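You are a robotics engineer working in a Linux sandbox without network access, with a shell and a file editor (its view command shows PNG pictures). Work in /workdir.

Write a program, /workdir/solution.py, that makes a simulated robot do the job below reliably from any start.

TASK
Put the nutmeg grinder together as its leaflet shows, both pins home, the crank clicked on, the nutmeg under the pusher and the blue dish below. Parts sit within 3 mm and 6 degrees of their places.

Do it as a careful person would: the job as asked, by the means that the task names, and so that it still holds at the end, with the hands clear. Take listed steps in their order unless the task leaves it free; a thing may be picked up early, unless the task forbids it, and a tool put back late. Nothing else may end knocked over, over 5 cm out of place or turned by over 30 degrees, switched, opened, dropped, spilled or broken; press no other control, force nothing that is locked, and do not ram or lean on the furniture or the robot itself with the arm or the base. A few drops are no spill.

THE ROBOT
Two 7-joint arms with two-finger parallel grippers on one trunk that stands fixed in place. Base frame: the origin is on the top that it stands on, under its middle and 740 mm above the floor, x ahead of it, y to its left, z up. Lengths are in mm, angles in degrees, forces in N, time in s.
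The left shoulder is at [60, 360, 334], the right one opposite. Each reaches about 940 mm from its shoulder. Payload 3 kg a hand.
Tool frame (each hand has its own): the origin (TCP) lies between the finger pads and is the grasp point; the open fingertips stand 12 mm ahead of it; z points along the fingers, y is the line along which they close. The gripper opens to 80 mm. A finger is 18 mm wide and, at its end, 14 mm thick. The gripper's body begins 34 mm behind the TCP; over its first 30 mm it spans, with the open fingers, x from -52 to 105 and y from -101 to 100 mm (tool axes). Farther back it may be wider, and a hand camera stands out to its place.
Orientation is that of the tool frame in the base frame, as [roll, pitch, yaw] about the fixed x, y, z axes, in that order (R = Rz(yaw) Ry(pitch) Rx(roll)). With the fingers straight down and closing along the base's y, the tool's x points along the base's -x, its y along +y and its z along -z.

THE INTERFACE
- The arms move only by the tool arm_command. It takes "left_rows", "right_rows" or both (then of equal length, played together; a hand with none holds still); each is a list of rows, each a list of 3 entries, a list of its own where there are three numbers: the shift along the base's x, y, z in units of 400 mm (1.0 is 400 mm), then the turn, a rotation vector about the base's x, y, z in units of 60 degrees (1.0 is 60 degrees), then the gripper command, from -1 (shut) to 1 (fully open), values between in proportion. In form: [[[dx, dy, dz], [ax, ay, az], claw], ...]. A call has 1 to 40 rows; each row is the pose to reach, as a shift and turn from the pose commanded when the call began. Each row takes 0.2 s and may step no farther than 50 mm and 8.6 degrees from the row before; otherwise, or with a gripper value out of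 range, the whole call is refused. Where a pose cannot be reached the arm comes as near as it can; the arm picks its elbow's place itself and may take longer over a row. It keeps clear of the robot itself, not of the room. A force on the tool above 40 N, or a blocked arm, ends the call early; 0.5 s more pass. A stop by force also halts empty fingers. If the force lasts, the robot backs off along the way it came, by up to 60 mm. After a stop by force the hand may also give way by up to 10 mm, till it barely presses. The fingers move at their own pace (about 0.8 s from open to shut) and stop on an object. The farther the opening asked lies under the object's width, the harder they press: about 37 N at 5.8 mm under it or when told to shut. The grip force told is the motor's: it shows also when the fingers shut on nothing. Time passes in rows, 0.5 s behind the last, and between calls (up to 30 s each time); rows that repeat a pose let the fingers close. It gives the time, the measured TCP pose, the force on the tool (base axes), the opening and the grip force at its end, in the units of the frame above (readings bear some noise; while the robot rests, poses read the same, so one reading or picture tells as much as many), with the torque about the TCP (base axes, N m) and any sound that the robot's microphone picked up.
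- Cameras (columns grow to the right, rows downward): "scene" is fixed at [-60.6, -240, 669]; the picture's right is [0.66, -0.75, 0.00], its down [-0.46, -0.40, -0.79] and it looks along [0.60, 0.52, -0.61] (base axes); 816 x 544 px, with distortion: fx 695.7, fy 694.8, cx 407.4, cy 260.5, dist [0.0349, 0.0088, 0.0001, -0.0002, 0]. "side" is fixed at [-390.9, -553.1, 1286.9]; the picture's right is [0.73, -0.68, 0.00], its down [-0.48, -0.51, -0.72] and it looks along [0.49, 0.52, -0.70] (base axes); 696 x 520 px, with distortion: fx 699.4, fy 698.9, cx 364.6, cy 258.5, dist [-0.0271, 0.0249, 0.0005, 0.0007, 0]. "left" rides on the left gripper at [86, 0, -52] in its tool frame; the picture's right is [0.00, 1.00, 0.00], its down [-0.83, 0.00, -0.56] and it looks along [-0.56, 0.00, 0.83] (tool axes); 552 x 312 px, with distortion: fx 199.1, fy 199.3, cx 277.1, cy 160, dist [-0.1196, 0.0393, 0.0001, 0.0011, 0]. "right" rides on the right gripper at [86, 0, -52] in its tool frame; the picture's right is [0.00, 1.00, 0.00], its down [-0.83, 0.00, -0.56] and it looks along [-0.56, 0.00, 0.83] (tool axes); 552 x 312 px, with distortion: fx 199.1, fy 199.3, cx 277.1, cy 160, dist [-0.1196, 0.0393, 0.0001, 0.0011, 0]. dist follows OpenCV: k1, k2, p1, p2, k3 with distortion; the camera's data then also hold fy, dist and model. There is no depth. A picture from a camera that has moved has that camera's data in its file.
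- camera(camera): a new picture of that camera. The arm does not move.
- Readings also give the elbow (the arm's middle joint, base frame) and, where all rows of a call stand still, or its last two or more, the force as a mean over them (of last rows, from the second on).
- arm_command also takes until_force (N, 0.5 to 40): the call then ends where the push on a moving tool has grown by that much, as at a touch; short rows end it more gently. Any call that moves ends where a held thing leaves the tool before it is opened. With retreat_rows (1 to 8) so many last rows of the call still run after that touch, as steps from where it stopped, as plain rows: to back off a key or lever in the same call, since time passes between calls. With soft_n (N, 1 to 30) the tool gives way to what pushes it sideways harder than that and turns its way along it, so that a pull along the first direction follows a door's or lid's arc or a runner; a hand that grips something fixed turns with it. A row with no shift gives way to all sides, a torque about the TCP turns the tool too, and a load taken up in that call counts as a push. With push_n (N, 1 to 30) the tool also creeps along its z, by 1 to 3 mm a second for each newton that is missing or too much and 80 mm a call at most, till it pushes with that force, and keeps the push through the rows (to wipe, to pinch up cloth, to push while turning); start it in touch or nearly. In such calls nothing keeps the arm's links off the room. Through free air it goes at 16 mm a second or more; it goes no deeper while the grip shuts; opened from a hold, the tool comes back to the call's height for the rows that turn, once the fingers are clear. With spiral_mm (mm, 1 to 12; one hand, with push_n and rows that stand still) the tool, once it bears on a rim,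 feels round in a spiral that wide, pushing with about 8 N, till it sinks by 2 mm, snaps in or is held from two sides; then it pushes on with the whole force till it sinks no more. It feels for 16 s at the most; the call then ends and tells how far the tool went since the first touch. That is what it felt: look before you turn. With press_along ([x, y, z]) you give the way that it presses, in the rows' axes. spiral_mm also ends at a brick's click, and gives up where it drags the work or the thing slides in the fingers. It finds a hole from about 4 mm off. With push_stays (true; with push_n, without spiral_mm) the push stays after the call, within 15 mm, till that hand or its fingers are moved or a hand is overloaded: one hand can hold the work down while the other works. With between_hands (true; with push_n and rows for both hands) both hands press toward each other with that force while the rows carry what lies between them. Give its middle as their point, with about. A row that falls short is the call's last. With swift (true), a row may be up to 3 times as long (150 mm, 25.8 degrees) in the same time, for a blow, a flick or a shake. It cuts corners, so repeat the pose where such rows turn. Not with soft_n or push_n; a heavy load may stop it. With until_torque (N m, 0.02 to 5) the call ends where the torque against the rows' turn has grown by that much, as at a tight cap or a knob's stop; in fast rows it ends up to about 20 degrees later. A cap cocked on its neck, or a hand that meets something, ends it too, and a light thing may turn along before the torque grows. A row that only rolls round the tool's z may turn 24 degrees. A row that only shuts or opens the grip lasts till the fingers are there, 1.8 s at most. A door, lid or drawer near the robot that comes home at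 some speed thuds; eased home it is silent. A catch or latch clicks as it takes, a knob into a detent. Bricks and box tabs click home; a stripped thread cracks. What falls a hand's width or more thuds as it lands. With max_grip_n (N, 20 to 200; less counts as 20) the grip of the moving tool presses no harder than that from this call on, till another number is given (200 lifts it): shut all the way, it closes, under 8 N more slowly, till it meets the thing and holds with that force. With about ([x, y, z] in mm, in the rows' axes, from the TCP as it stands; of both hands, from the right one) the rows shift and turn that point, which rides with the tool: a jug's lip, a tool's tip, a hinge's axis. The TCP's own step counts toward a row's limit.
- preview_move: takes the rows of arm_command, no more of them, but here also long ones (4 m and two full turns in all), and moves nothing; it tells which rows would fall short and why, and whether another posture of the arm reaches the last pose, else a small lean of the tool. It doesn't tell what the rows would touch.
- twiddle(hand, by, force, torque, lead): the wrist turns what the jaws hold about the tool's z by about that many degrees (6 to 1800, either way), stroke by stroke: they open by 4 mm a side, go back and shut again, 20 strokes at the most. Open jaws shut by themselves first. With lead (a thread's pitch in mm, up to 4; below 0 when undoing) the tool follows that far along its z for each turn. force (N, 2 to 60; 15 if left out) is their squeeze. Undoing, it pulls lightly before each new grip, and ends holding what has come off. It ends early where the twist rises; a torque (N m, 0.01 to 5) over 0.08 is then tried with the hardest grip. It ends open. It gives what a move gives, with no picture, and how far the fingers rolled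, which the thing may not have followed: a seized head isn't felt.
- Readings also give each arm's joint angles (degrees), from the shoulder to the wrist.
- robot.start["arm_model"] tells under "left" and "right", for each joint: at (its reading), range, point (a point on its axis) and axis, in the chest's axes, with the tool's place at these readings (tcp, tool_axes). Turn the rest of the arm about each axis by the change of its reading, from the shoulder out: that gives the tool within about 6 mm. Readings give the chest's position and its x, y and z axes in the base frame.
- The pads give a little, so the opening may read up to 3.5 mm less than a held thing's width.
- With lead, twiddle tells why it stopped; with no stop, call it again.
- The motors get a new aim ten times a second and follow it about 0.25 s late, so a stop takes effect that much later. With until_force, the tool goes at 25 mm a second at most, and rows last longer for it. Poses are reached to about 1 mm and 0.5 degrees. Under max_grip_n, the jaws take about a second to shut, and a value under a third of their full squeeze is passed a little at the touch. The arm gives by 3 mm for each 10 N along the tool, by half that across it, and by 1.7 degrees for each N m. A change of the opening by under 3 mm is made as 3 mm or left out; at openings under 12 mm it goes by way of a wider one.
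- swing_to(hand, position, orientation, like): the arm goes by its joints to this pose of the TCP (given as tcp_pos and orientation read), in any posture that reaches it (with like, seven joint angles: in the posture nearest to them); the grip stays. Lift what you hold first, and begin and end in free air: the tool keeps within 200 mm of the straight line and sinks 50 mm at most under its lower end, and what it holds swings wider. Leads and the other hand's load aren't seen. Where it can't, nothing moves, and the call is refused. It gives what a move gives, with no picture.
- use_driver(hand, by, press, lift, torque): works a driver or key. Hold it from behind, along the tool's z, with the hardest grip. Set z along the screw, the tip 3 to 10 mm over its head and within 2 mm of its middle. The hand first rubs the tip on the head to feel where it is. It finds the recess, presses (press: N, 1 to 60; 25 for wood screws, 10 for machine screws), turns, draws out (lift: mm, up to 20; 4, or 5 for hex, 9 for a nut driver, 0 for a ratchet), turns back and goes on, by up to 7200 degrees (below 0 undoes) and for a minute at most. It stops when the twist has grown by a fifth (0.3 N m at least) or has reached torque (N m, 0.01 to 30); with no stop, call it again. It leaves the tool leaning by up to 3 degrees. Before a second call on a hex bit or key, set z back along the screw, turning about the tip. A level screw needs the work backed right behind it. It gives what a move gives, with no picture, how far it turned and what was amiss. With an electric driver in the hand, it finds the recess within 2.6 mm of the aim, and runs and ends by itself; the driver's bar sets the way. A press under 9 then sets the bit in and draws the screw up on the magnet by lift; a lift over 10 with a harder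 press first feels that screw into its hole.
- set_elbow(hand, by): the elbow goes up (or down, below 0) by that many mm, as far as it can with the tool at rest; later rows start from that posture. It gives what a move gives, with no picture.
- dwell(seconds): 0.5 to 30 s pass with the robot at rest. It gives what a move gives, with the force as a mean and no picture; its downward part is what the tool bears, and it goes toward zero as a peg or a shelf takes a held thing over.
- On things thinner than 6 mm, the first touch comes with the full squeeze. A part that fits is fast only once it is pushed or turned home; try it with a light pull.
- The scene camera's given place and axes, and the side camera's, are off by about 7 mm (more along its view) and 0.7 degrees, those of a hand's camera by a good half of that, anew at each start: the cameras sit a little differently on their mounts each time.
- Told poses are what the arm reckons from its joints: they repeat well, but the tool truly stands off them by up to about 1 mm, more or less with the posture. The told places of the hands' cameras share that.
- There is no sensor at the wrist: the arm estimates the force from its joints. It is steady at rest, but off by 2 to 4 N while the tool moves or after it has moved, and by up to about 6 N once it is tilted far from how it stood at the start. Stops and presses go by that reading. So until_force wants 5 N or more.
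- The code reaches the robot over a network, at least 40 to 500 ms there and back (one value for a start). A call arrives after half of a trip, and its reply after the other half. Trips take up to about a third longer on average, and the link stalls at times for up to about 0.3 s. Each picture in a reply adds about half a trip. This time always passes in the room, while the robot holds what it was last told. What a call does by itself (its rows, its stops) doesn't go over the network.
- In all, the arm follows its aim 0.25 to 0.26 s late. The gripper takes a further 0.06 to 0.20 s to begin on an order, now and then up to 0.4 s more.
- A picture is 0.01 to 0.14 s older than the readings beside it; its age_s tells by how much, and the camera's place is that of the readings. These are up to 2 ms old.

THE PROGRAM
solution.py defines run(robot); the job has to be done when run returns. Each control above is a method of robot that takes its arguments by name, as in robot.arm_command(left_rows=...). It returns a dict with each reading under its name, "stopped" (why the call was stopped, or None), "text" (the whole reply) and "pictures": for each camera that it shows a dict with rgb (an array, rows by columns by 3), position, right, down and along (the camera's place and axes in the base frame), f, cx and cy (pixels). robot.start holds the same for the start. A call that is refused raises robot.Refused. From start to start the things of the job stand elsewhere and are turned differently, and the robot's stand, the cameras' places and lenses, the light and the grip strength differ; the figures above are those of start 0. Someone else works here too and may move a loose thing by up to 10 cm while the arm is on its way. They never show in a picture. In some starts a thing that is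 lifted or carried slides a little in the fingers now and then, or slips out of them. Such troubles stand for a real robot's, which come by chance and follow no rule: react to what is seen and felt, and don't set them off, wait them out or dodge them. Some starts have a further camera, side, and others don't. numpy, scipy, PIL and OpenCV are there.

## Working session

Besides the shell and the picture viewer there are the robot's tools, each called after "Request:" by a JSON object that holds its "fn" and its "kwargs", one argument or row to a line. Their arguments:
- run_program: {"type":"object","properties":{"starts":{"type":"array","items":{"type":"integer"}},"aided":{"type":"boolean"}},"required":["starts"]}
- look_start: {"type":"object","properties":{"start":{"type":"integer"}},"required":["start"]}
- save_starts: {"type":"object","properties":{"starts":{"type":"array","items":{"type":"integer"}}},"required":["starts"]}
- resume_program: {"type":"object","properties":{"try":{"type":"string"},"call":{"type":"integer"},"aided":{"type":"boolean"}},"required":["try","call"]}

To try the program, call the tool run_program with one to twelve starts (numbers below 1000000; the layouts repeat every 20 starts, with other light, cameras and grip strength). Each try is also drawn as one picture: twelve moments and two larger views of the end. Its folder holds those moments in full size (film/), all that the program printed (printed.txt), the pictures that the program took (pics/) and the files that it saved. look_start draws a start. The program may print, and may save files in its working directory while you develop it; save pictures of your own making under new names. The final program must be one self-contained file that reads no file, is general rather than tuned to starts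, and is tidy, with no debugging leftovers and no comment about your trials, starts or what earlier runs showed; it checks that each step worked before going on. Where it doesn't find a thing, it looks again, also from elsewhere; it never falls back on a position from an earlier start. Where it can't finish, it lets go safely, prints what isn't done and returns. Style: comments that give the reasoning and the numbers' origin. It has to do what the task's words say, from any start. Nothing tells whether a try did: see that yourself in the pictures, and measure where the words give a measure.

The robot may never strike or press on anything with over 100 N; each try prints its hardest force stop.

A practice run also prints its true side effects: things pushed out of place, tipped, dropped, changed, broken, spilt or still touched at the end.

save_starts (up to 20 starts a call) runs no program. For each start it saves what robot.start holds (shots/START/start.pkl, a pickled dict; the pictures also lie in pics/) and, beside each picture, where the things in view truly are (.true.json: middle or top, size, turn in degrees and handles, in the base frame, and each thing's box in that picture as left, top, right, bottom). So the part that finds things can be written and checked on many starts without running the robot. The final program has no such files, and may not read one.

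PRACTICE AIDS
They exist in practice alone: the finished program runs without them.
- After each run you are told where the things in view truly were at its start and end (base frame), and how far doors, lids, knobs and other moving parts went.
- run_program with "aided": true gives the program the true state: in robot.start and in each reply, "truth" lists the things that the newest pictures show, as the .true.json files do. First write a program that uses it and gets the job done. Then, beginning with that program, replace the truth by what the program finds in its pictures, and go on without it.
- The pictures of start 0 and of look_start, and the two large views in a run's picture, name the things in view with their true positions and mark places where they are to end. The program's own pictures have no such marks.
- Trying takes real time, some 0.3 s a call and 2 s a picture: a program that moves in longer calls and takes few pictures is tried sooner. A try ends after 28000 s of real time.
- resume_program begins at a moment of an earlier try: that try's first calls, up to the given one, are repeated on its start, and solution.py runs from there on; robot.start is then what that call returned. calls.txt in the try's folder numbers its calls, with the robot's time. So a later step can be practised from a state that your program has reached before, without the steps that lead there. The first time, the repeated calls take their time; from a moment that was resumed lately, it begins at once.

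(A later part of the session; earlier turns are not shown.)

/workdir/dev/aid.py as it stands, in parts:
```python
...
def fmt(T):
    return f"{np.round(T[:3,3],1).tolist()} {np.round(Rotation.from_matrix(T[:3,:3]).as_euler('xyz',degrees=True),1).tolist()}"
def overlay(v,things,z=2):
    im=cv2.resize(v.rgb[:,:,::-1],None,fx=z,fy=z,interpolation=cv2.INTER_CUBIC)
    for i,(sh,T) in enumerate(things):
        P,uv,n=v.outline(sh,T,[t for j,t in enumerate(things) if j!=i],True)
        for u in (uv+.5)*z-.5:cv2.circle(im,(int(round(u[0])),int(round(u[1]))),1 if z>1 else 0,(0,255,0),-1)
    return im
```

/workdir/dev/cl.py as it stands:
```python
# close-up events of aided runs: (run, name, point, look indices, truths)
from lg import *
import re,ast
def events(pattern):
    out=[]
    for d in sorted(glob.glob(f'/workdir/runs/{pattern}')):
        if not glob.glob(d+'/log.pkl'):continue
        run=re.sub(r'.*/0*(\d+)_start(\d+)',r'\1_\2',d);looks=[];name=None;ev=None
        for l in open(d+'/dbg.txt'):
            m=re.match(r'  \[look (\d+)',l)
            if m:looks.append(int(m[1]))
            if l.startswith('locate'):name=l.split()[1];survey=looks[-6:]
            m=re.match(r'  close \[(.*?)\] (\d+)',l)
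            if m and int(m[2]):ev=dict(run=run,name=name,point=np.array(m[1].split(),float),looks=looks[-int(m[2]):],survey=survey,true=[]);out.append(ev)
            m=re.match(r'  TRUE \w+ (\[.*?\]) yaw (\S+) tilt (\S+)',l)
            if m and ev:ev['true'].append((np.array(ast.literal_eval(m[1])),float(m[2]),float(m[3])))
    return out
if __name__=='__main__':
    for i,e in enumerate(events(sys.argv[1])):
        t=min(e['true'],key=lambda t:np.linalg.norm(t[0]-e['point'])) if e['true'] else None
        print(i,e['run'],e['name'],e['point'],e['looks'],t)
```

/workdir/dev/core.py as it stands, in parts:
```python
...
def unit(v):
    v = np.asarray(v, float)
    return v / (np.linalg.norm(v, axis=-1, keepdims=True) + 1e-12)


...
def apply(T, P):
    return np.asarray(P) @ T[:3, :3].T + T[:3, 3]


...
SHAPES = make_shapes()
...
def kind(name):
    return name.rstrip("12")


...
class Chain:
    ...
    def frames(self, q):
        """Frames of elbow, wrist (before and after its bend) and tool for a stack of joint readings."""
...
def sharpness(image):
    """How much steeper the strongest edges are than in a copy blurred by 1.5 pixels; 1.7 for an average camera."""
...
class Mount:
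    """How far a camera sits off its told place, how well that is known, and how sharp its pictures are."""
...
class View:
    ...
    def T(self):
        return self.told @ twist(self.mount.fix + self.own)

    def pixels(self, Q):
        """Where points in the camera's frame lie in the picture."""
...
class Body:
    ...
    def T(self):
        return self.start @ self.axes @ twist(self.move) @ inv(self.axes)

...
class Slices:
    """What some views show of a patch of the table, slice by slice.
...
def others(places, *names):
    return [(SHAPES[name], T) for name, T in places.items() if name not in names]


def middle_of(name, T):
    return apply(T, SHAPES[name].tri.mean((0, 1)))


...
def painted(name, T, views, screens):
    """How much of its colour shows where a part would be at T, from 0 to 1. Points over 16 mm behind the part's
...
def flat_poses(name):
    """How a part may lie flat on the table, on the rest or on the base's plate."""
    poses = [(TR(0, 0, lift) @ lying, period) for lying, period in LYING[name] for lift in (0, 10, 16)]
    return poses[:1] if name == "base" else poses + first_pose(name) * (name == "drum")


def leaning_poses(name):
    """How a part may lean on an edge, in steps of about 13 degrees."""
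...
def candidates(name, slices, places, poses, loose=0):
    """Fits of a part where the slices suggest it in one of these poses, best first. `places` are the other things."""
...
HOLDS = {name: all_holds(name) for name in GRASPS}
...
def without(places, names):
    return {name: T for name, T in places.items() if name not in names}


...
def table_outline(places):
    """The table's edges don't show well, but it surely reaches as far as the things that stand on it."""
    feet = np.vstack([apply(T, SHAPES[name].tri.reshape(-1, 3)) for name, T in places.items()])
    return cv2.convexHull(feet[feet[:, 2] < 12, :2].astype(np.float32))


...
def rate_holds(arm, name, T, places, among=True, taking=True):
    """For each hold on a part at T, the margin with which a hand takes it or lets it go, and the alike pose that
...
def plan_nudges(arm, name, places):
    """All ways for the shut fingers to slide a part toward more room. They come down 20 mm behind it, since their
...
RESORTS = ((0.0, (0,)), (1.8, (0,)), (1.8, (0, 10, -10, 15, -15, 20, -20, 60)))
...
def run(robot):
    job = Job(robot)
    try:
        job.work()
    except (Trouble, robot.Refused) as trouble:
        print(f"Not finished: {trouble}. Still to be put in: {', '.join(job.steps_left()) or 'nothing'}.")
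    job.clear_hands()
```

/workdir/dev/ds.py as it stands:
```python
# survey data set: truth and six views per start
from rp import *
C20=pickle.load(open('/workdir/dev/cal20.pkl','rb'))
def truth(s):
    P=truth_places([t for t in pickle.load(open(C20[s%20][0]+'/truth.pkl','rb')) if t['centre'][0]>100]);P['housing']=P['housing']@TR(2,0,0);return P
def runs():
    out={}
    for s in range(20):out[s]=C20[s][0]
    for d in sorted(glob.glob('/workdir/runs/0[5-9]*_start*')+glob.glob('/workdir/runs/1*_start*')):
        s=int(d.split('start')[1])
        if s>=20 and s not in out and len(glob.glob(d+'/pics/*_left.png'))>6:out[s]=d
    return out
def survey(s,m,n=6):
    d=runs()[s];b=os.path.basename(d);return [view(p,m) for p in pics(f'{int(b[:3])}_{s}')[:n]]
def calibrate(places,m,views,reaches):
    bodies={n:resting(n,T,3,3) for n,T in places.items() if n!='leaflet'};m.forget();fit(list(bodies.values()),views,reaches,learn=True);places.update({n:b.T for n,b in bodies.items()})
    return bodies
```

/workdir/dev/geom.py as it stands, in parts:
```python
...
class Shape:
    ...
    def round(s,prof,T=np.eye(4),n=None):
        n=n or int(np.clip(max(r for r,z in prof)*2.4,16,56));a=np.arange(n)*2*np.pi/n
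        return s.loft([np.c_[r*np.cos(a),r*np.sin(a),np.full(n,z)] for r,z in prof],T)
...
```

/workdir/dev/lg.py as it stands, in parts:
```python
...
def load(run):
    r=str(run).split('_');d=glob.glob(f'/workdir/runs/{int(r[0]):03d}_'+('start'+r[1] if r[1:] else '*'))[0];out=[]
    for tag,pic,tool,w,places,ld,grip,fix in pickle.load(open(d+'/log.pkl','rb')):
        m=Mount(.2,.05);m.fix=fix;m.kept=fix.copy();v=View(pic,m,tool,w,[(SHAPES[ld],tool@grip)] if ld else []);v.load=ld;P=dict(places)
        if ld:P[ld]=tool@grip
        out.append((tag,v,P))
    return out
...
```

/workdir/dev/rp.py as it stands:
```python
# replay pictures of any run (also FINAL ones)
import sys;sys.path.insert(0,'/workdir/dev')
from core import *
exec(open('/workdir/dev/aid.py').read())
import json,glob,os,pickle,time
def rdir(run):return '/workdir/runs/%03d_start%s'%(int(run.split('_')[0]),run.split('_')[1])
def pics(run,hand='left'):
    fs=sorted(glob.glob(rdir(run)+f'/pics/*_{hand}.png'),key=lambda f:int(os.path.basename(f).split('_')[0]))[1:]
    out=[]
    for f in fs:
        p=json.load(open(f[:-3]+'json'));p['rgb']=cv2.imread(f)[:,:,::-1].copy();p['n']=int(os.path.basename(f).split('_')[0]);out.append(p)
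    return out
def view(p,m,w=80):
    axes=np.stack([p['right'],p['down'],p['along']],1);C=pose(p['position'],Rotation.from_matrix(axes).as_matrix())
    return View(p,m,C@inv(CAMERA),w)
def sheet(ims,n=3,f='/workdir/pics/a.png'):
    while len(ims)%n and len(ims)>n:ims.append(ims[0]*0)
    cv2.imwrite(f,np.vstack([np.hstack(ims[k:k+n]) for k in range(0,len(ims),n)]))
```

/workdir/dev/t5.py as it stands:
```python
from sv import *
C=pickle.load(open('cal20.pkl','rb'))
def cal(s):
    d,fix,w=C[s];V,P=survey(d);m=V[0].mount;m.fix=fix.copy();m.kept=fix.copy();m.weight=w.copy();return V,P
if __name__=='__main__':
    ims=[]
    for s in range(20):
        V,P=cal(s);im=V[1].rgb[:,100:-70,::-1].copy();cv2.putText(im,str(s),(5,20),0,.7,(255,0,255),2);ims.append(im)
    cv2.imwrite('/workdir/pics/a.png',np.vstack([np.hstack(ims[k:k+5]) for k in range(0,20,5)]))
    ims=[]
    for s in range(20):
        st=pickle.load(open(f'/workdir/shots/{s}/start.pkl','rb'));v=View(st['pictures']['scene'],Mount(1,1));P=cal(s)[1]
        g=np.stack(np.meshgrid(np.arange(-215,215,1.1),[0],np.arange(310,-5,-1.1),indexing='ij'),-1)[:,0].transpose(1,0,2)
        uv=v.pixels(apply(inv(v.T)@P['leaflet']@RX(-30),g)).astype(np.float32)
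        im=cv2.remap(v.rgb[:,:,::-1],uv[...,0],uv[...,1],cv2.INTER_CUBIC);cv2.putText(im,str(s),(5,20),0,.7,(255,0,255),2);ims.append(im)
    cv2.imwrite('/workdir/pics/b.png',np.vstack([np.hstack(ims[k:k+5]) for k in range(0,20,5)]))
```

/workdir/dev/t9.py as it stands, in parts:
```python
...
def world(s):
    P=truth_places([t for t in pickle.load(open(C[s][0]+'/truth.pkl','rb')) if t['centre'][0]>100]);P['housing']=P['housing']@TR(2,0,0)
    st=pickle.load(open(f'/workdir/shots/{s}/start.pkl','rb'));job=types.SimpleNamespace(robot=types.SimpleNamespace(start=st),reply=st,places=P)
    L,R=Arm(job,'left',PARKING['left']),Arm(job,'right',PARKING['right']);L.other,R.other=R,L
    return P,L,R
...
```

```bash
cd /workdir/dev; export OMP_NUM_THREADS=1 OPENBLAS_NUM_THREADS=1; python3 cl.py '058_start0' | head -2; cat > t57.py <<'EOF'
from cl import *
E=events(sys.argv[1]);e=E[int(sys.argv[2])];name=e['name'];L=load(e['run']);V=[L[k][1] for k in e['looks']];P=without(L[e['looks'][-1]][2],[name])
V[0].mount.sharpness=[l[1].mount.sharpness[0] for l in L[:9]]
for v in V:v.mount=V[0].mount
S=Slices(V,e['point'][:2]-120,e['point'][:2]+120,1.5)
a=candidates(name,S,P,flat_poses(name));b=candidates(name,S,P,leaning_poses(name),4)
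rows=[]
for B in(a,b):
    for x in B[:3]:print(round(x.score,2),fmt(x.T),round(painted(name,x.T,V,others(P)),2),x.points)
    ims=[]
    for v in V:
        im=overlay(v,[(SHAPES[name],B[0].T)] if B else [],4);u=(v.pixels(apply(inv(v.T),[e['true'][0][0] if e['true'] else e['point']]))[0]*4).astype(int)
        im=cv2.copyMakeBorder(im,250,250,250,250,0);ims.append(im[u[1]+50:u[1]+450,u[0]+25:u[0]+475])
    rows.append(np.hstack(ims))
cv2.imwrite('/workdir/pics/a.png',np.vstack(rows))
EOF
python3 t57.py 058_start0 0
```

```text
0 58_0 crank [285. 199.  14.] [64, 65, 66] (array([279., 175.,  15.]), -75.0, 157.0)
1 58_0 crank [285. 199.  14.] [73, 74, 75] (array([279., 175.,  15.]), -75.0, 157.0)
0.23 [293.0, 152.6, 14.0] [-90.0, 0.0, 126.4] 0.7 550
0.17 [274.3, 148.5, 14.0] [90.0, 0.0, 78.9] 0.38 538
0.07 [268.9, 137.3, 14.0] [-90.0, -0.0, -30.1] 0.66 548
0.26 [276.3, 149.6, 15.6] [74.6, -1.0, 81.7] 0.96 585
0.23 [278.1, 149.6, 13.2] [72.9, -3.9, 83.5] 0.83 582
0.23 [280.4, 149.5, 15.9] [76.8, -1.1, 85.2] 0.83 582
```

View /workdir/pics/a.png

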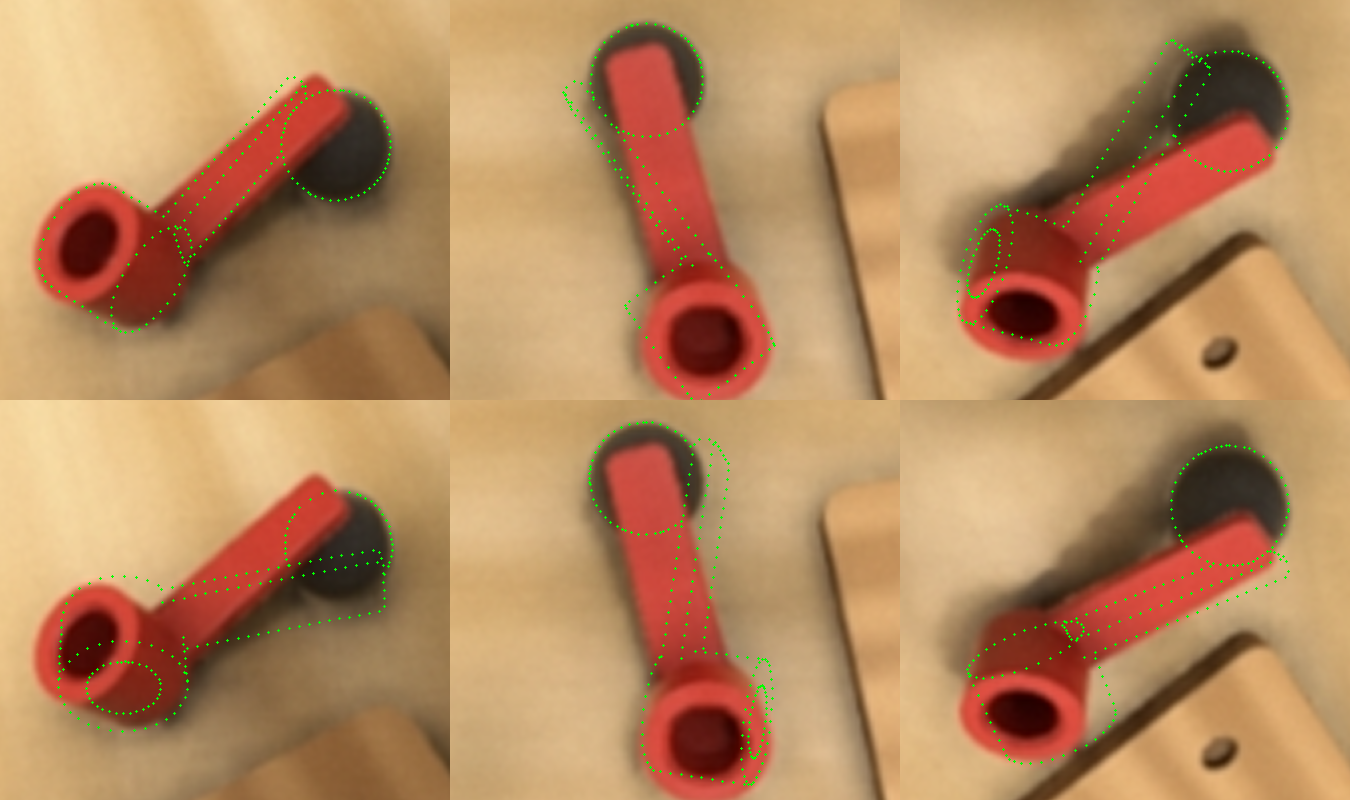

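```bash
cd /workdir/dev; export OMP_NUM_THREADS=1 OPENBLAS_NUM_THREADS=1; cat t9.py why.py | head -90; grep "^DROP\|^TROUBLE\|^nudge\|^take\|no way\|barred" ../runs/058_start4/dbg.txt | tail -n +12 | cut -c1-200 | head -14;  grep "^DROP\|^TROUBLE\|^nudge\|^take\|no way\|barred\|refound" ../runs/058_start10/dbg.txt | cut -c1-220 | tail -n +12
```

```text
from t5 import *
import time,types
def world(s):
    P=truth_places([t for t in pickle.load(open(C[s][0]+'/truth.pkl','rb')) if t['centre'][0]>100]);P['housing']=P['housing']@TR(2,0,0)
    st=pickle.load(open(f'/workdir/shots/{s}/start.pkl','rb'));job=types.SimpleNamespace(robot=types.SimpleNamespace(start=st),reply=st,places=P)
    L,R=Arm(job,'left',PARKING['left']),Arm(job,'right',PARKING['right']);L.other,R.other=R,L
    return P,L,R
def desc(p):
    if not p:return 'NONE'
    T=p.goal.pose@p.grasp;t=np.degrees(np.arccos(-T[2,2].clip(-1,1)))
    return "R"*(p.arm.hand=="right")+f"{p.margin:.0f}/t{t:.0f}"+(f"/s{p.goal.short}" if p.goal.cost and p.goal.short else'')
def sim(s,P,L,R):
    t=time.time();A=(L,R);S=plan_site(A,P);o=[f'{s} {time.time()-t:.0f}s base {P["base"][:2,3].round()} {yaw_of(P["base"]):.0f}']
    def fix(doable,site,tag):
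        for r in RESORTS:
            for a in A:a.daring,a.swivels=r
            if fix1(doable,site,tag):return True
    def fix1(doable,site,tag):
        for _ in range(5):
            if doable(P):return True
            t=time.time();p=plan_aside(A,doable,P,list(SEATS),site);o.append(f'[{tag}: {p and p.name} {desc(p)} {p and p.goal.pose[:2,3].round()} {time.time()-t:.0f}s]')
            if not p:return False
            P[p.name]=p.goal.pose
    if S is not None and fix(lambda P:plan_shift(A,'base',S,P),S,'base'):
        o.append(f'-> {S[:2,3].round()} {yaw_of(S):.0f} {desc(plan_shift(A,"base",S,P))}');P['base']=S
    for n in SEATS:fix(lambda P:lack(A,[n],P)<UNDOABLE,P['base'],n)
    for n in SEATS:
        st=built_up_to(n,P)
        for k,r in enumerate(RESORTS):
            for a in A:a.daring,a.swivels=r
            p=plan_step(A,n,st)
            if p:break
        o.append(n[:4]+' '+desc(p)+'!'*k)
    print(' '.join(o),flush=True)
if __name__=='__main__':
  for s in map(int,sys.argv[1:]):sim(s,*world(s))
from t9 import *
import collections
def cause(arm,Ts,width,P,name,sw=0):
    """least margin and its cause for each choice; Ts list of stacks"""
    n=len(Ts[0]);out=[(99,'')]*n
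    def upd(v,c):
        for i in range(n):
            if v[i]<out[i][0]:out[i]=(v[i],c if isinstance(c,str) else c[i])
    for s,T in enumerate(Ts):
        q,room=arm.chain.solve(T,sw);lim=np.minimum(q-arm.chain.limits[:,0],arm.chain.limits[:,1]-q)
        upd(room-JOINT_ROOM,['noIK' if r<=-99 else f'q{l.argmin()+1}' if l.min()<=r+1e-6 else 'qx' for r,l in zip(room,lim)])
        ok=room>0;H=placed(T,HAND);F=placed(T,finger_balls(width));LK=arm.links(q)
        groups={k:solids_of({k:v}) for k,v in P.items() if k!=name};groups['other']=arm.other.as_solids(arm.other.parked);groups['table']=[]
        if 'leaflet' in groups:groups['wall']=groups['leaflet'][1:];groups['leaflet']=groups['leaflet'][:1]
        for k,S in groups.items():
            tb=k=='table';upd(distance(H,S,table=tb),'H-'+k);upd(4*distance(F,S,table=tb),'F-'+k);upd(np.where(ok,distance(LK,S,table=tb),99),'L-'+k)
        upd(distance(H,arm.pedestals(),table=False),'H-ped')
    return out
def why(arm,name,P,top=4):
    tab=[g for g in GRASPS[kind(name)] if distance(placed(g[0][None],HAND),SHAPES[name].solids,table=False)[0]>0];G=np.array([g[0] for g in tab]);w=max(g[1] for g in tab)
    al=P[name]@np.array(ALIKE.get(kind(name),[EYE4]));T=(al[:,None]@G).reshape(-1,4,4)
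    pick=cause(arm,[T,T@TR(0,0,-BACK),TR(0,0,LIFT)@T],min(w+GAPE,80),P,name);pick=[(m,c) if S[2,2]<-.2 else(-99,'up') for (m,c),S in zip(pick,T)]
    bp=[max(pick[j::len(G)]) for j in range(len(G))]
    put=[max(x) for x in zip(*[cause(arm,[g.pose@G,pose(entry(g))@g.pose@G,g.pose@G@TR(0,0,-BACK)],w+SLACKEN,P,name) for g in goals_for(name,P)])]
    t=lambda j:round(np.degrees(np.arccos(-(P[name]@G[j])[2,2].clip(-1,1))))
    f=lambda x:f'{x[0]:.0f} {x[1]}'
    print(' ',arm.hand,name,P[name][:2,3].round(),'pick:',[(j,t(j),f(bp[j])) for j in sorted(range(len(G)),key=lambda j:-bp[j][0])[:top]])
    print('      put:',[(j,t(j),f(put[j])) for j in sorted(range(len(G)),key=lambda j:-put[j][0])[:top]])
    print('      both:',[(j,t(j),f(bp[j]),f(put[j])) for j in sorted(range(len(G)),key=lambda j:-min(bp[j][0],put[j][0]))[:top]])
if __name__=='__main__':
  for a in sys.argv[1:]:
    s,name=a.split(':')[:2];P,L,R=world(int(s));print(a,'base',P['base'][:2,3].round(),round(yaw_of(P['base'])),'leaflet',P['leaflet'][:2,3].round())
    if a.count(':')>1:x,y,t=map(float,a.split(':')[2].split(','));P['base']=TR(x,y,0)@RZ(t)
    P=built_up_to(name,P)
    for arm in(L,R):
        why(arm,name,P,3)
        if name=='crank':
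            print('      pushes',len(plan_pushes(arm.other,'drum',P,0)))
TROUBLE crank the crank slipped out of the fingers 439
  barred left [253.0, 309.2, 17.2] [180.0, -24.0, 68.9]
  barred left [254.0, 311.9, 16.8] [180.0, -36.0, 68.9]
  barred left [194.2, 307.2, 21.9] [-180.0, 10.0, -21.1]
  barred right [193.6, 307.4, 17.9] [-180.0, 10.0, -21.1]
  barred left [253.0, 309.2, 17.2] [-180.0, 24.0, -111.1]
nudge crank None
TROUBLE crank the hands have no room for it 477
nudge crank None
TROUBLE crank the hands have no room for it 495
nudge crank None
TROUBLE crank the hands have no room for it 511
nudge crank None
TROUBLE crank the hands have no room for it 526
take housing right 8.0 0 [145.9, 121.7, 39.6] [180.0, -60.0, -158.7] -> [189.0, 108.4, 42.8] [180.0, 30.0, 90.0]
take housing left 0.2 0 [189.2, 108.2, 42.8] [-180.0, -10.0, 89.9] -> [195.6, 101.0, 42.8] [180.0, -10.0, 180.0]
take housing left 8.0 0 [228.5, 100.8, 24.8] [180.0, -40.0, -179.5] -> [563.0, 370.0, 86.0] [180.0, 50.0, 45.0]
take housing left 8.0 0 [563.4, 369.9, 86.0] [180.0, -10.0, 44.4] -> [390.5, 380.0, 159.2] [179.6, -10.4, 179.6]
take pin2 left 5.6 8 [464.2, 163.5, 27.0] [180.0, -55.0, 95.6] -> [389.7, 333.1, 90.4] [-178.8, -55.1, 88.5]
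take drum left 3.7 19 [561.2, 217.9, 40.0] [180.0, 15.0, 4.7] -> [434.6, 379.8, 126.1] [179.4, 15.0, -0.7]
DROP drum 8 9 [495. 363. 137.]
TROUBLE drum the drum slipped out of the fingers 467
refound drum [527.3, 367.7, 37.2] [-87.0, 74.4, 94.0]
take drum left 8.0 0 [510.3, 367.1, 38.4] [-164.4, -4.0, -0.2] -> [557.0, 371.6, 25.7] [-180.0, -7.5, -90.0]
take drum left 3.9 19 [561.0, 371.1, 25.7] [-180.0, -12.5, 89.7] -> [433.9, 380.1, 126.1] [-179.4, -15.0, 179.2]
take crank right 8.0 0 [278.8, 228.7, 17.5] [180.0, -0.0, -163.4] -> [330.2, 431.2, 148.0] [160.0, -0.6, 179.8]
DROP crank 10 17 [302. 274. 148.]
TROUBLE crank the crank slipped out of the fingers 629
refound crank [384.7, 310.0, 10.1] [-48.4, -14.1, 177.9]
nudge crank ('right', np.float64(2.7), '[420.8, 283.8, 33.6] [-180.0, 24.0, -90.0]', array([-0.9,  0.3,  0. ]))
TROUBLE crank the crank lay where no hand could take it 681
refound crank [324.7, 313.3, 14.0] [-90.0, -0.0, 173.0]
take crank right 3.5 0 [270.8, 329.8, 17.5] [180.0, 6.0, -97.0] -> [328.3, 325.5, 129.3] [180.0, 6.6, -0.1]
TROUBLE crank the hand has no room to bring the crank in 744
take crank right 5.2 0 [269.9, 330.5, 17.5] [180.0, 6.0, -96.9] -> [328.8, 325.1, 129.0] [179.7, 6.0, 0.3]
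   no way right 31.2 [40.  -8.2] [ 14. -23.   0. 144.  -0.  58.  14.] [ 73.  48.   0.  90.   2.  36. -12.] [ 22. -23.  -8. 144.  -4.  58.  17.]
TROUBLE crank the right arm finds no clear way 782
take crank right 5.0 0 [270.0, 330.2, 17.5] [-180.0, -6.0, 83.2] -> [328.8, 325.1, 129.0] [-179.7, -6.0, -179.7]
take chute left 8.0 0 [660.6, 178.2, 32.0] [180.0, -5.0, 130.3] -> [390.3, 381.6, 185.1] [179.8, -5.1, 179.6]
take nutmeg left 7.0 48 [611.1, 415.6, 17.0] [180.0, -5.0, -60.0] -> [391.3, 382.6, 211.3] [179.9, -5.6, -150.8]
take pusher left 7.4 11 [599.1, 320.5, 33.0] [180.0, -5.0, -120.9] -> [390.5, 382.2, 211.1] [180.0, -5.4, 179.5]
take dish left 2.3 0 [700.2, 391.1, 29.5] [180.0, 30.0, 60.0] -> [459.5, 380.2, 41.5] [-180.0, 30.0, -0.6]
```

```bash
cd /workdir/dev; export OMP_NUM_THREADS=1 OPENBLAS_NUM_THREADS=1; cat > st.py <<'EOF'
from why import *
import glob
def state(run,call):
    r,s=run.split('_');S=pickle.load(open(f'/workdir/runs/{int(r):03d}_start{s}/states.pkl','rb'))[call];_,L,R=world(int(s)%20)
    job=L.job;vars(job).update(S['job']);job.reply=dict(job.reply)
    for a,d,q in zip((L,R),S['arms'],S['q']):
        vars(a).update({k:v for k,v in d.items() if k!='mount'});T=a.chain.frames(q)[3];job.reply[a.hand+'_joint angles']=q;job.reply[a.hand+'_tcp_pos']=T[:3,3];job.reply[a.hand+'_orientation']=Rotation.from_matrix(T[:3,:3]).as_euler('xyz',degrees=True)
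    return job,job.places,(L,R)
def dare(A,r):
    for a in A:a.daring,a.swivels=RESORTS[r]
def holds(A,name,P):
    G,W,_=HOLDS[kind(name)]
    for r in range(3):
        dare(A,r)
        for a in A:
            m,ly=rate_holds(a,name,P[name],P);k=np.argsort(-m)[:2];print(' resort',r,a.hand,(m>0).sum(),[(round(m[i],1),W[i],fmt(ly[i]@G[i])) for i in k if m[i]>0])
if __name__=='__main__':
    job,P,A=state(sys.argv[1],int(sys.argv[2]));name=sys.argv[3];print({n:middle_of(n,T)[:2].round().tolist() for n,T in P.items()},job.built);holds(A,name,P)
    for r in range(3):
        dare(A,r);t=time.time();N=[p for a in A for p in plan_nudges(a,name,P)];print('nudges',r,len(N),time.time()-t)
EOF
python3 st.py 58_4 477 crank; python3 st.py 58_6 265 housing;  python3 st.py 58_1 267 housing; python3 st.py 58_1 225 housing
```

```text
{'base': [389.0, 313.0], 'dish': [683.0, 348.0], 'chute': [526.0, 294.0], 'leaflet': [446.0, 533.0], 'crank': [228.0, 309.0], 'housing': [362.0, 315.0], 'pin1': [362.0, 317.0], 'pin2': [363.0, 317.0], 'drum': [372.0, 315.0], 'column': [363.0, 315.0], 'pusher': [598.0, 316.0], 'nutmeg': [238.0, 148.0], 'rest': [492.0, 169.0]} ['base', 'column', 'pin1', 'housing', 'pin2', 'drum']
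 resort 0 left 0 []
 resort 0 right 0 []
 resort 1 left 0 []
 resort 1 right 0 []
 resort 2 left 2 [(np.float64(0.2), np.float64(27.6), '[253.0, 309.2, 17.2] [-180.0, 24.0, -111.1]'), (np.float64(0.0), np.float64(27.6), '[252.7, 308.4, 21.5] [-180.0, 20.0, -111.1]')]
 resort 2 right 0 []
nudges 0 0 0.40778660774230957
nudges 1 0 0.4446866512298584
nudges 2 0 0.44584131240844727
{'base': [414.0, 332.0], 'dish': [577.0, 363.0], 'chute': [552.0, 279.0], 'leaflet': [467.0, 553.0], 'crank': [323.0, 155.0], 'housing': [214.0, 425.0], 'pin1': [387.0, 335.0], 'pin2': [484.0, 169.0], 'drum': [571.0, 169.0], 'column': [386.0, 333.0], 'pusher': [547.0, 439.0], 'nutmeg': [216.0, 134.0], 'rest': [498.0, 173.0]} ['base', 'column', 'pin1']
 resort 0 left 0 []
 resort 0 right 12 [(np.float64(7.8), np.float64(44.0), '[246.7, 391.0, 30.1] [180.0, -27.0, 134.9]'), (np.float64(6.5), np.float64(44.0), '[245.5, 392.3, 26.5] [180.0, -27.0, 134.9]')]
 resort 1 left 0 []
 resort 1 right 12 [(np.float64(8.0), np.float64(44.0), '[246.7, 391.0, 30.1] [180.0, -27.0, 134.9]'), (np.float64(8.0), np.float64(44.0), '[245.5, 392.3, 26.5] [180.0, -27.0, 134.9]')]
 resort 2 left 18 [(np.float64(1.6), np.float64(54.0), '[233.8, 406.8, 29.0] [-180.0, 17.0, -45.1]'), (np.float64(1.6), np.float64(54.0), '[233.8, 406.8, 29.0] [180.0, -17.0, 134.9]')]
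 resort 2 right 29 [(np.float64(8.0), np.float64(44.0), '[245.5, 392.3, 26.5] [180.0, -27.0, 134.9]'), (np.float64(8.0), np.float64(44.0), '[246.7, 391.0, 30.1] [180.0, -27.0, 134.9]')]
nudges 0 0 0.4405078887939453
nudges 1 0 0.45997023582458496
nudges 2 0 0.4364466667175293
{'base': [426.0, 439.0], 'dish': [640.0, 419.0], 'chute': [583.0, 497.0], 'leaflet': [396.0, 627.0], 'crank': [271.0, 301.0], 'housing': [212.0, 499.0], 'pin1': [399.0, 441.0], 'pin2': [418.0, 278.0], 'drum': [556.0, 282.0], 'column': [399.0, 440.0], 'pusher': [563.0, 383.0], 'nutmeg': [337.0, 228.0], 'rest': [484.0, 282.0]} ['base', 'column', 'pin1']
 resort 0 left 0 []
 resort 0 right 0 []
 resort 1 left 0 []
 resort 1 right 0 []
 resort 2 left 0 []
 resort 2 right 0 []
nudges 0 0 0.375762939453125
nudges 1 0 0.38552212715148926
nudges 2 0 0.3985457420349121
{'base': [427.0, 439.0], 'dish': [641.0, 419.0], 'chute': [584.0, 497.0], 'leaflet': [396.0, 627.0], 'crank': [271.0, 301.0], 'housing': [282.0, 512.0], 'pin1': [400.0, 441.0], 'pin2': [419.0, 278.0], 'drum': [556.0, 282.0], 'column': [399.0, 440.0], 'pusher': [563.0, 384.0], 'nutmeg': [338.0, 228.0], 'rest': [484.0, 282.0]} ['base', 'column', 'pin1']
 resort 0 left 0 []
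 resort 0 right 0 []
 resort 1 left 0 []
 resort 1 right 0 []
 resort 2 left 0 []
 resort 2 right 0 []
nudges 0 1 0.43833184242248535
nudges 1 1 0.4523966312408447
nudges 2 1 0.4402766227722168
```

```bash
cd /workdir; ls runs/058_start8/film | head -30; python3 -c "
import cv2,glob,numpy as np
ims=[cv2.resize(cv2.imread(f'shots/{s}/pics/000_scene.png'),(544,363)) for s in (1,4,6,8,9,11)]
cv2.imwrite('pics/a.png',np.vstack([np.hstack(ims[:3]),np.hstack(ims[3:])]))"
```

```text
00_0s.png
01_62s.png
02_101s.png
03_200s.png
04_315s.png
05_437s.png
06_668s.png
07_868s.png
08_1078s.png
09_1326s.png
10_1549s.png
11_1817s.png
```

View /workdir/pics/a.png

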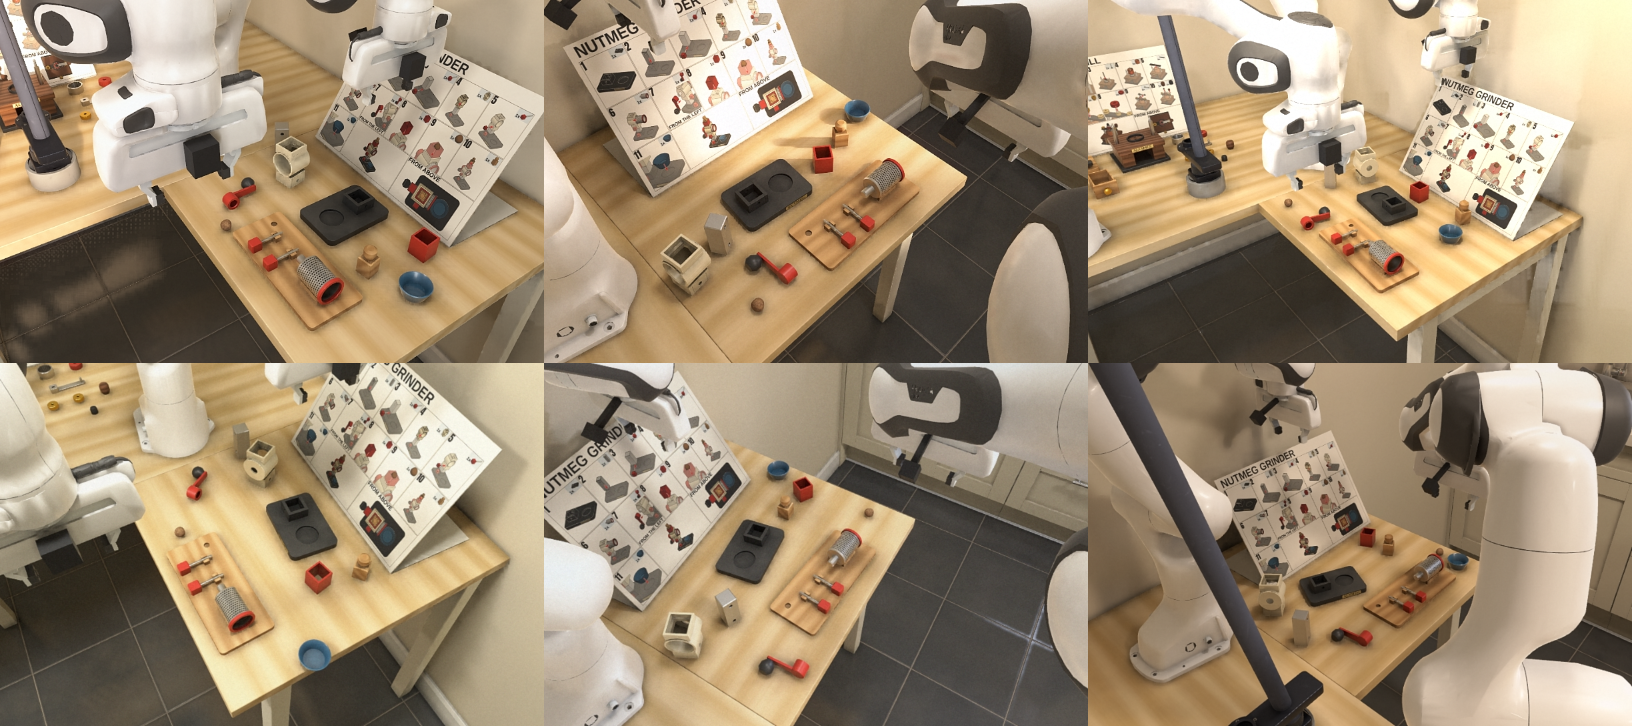

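```bash
cd /workdir/dev; export OMP_NUM_THREADS=1 OPENBLAS_NUM_THREADS=1; cat > t58.py <<'EOF'
from ds import *
ims=[]
for s in range(20):
    m=Mount();V=survey(s,m);P=truth(s);g=np.stack(np.meshgrid(np.arange(50,830,2.5),np.arange(760,-80,-2.5),[0.]),-1)[:,:,0];acc=0;n=1e-3
    for v in V:
        Q=apply(inv(v.T),g);u,w=np.moveaxis(v.pixels(Q).astype(np.float32),-1,0);im=cv2.remap(v.rgb,u,w,cv2.INTER_LINEAR).astype(float);seen=(cv2.remap(v.free,u,w,cv2.INTER_NEAREST)*(Q[...,2]>20))[...,None]*unit(Q)[...,2:]**6;acc=acc+im*seen;n=n+seen
    im=np.ascontiguousarray((acc/n).astype(np.uint8)[...,::-1]);h=table_outline(P)[:,0];px=lambda p:(int((p[0]-50)/2.5),int((760-p[1])/2.5))
    cv2.rectangle(im,px(h.min(0)),px(h.max(0)),(0,255,0),1);cv2.polylines(im,[np.array([px(p) for p in h])],True,(255,0,255));ims.append(im)
cv2.imwrite('/workdir/pics/a.png',np.vstack([np.hstack(ims[k:k+5]) for k in range(0,20,5)]))
EOF
python3 t58.py
```

```text
(no output)
```

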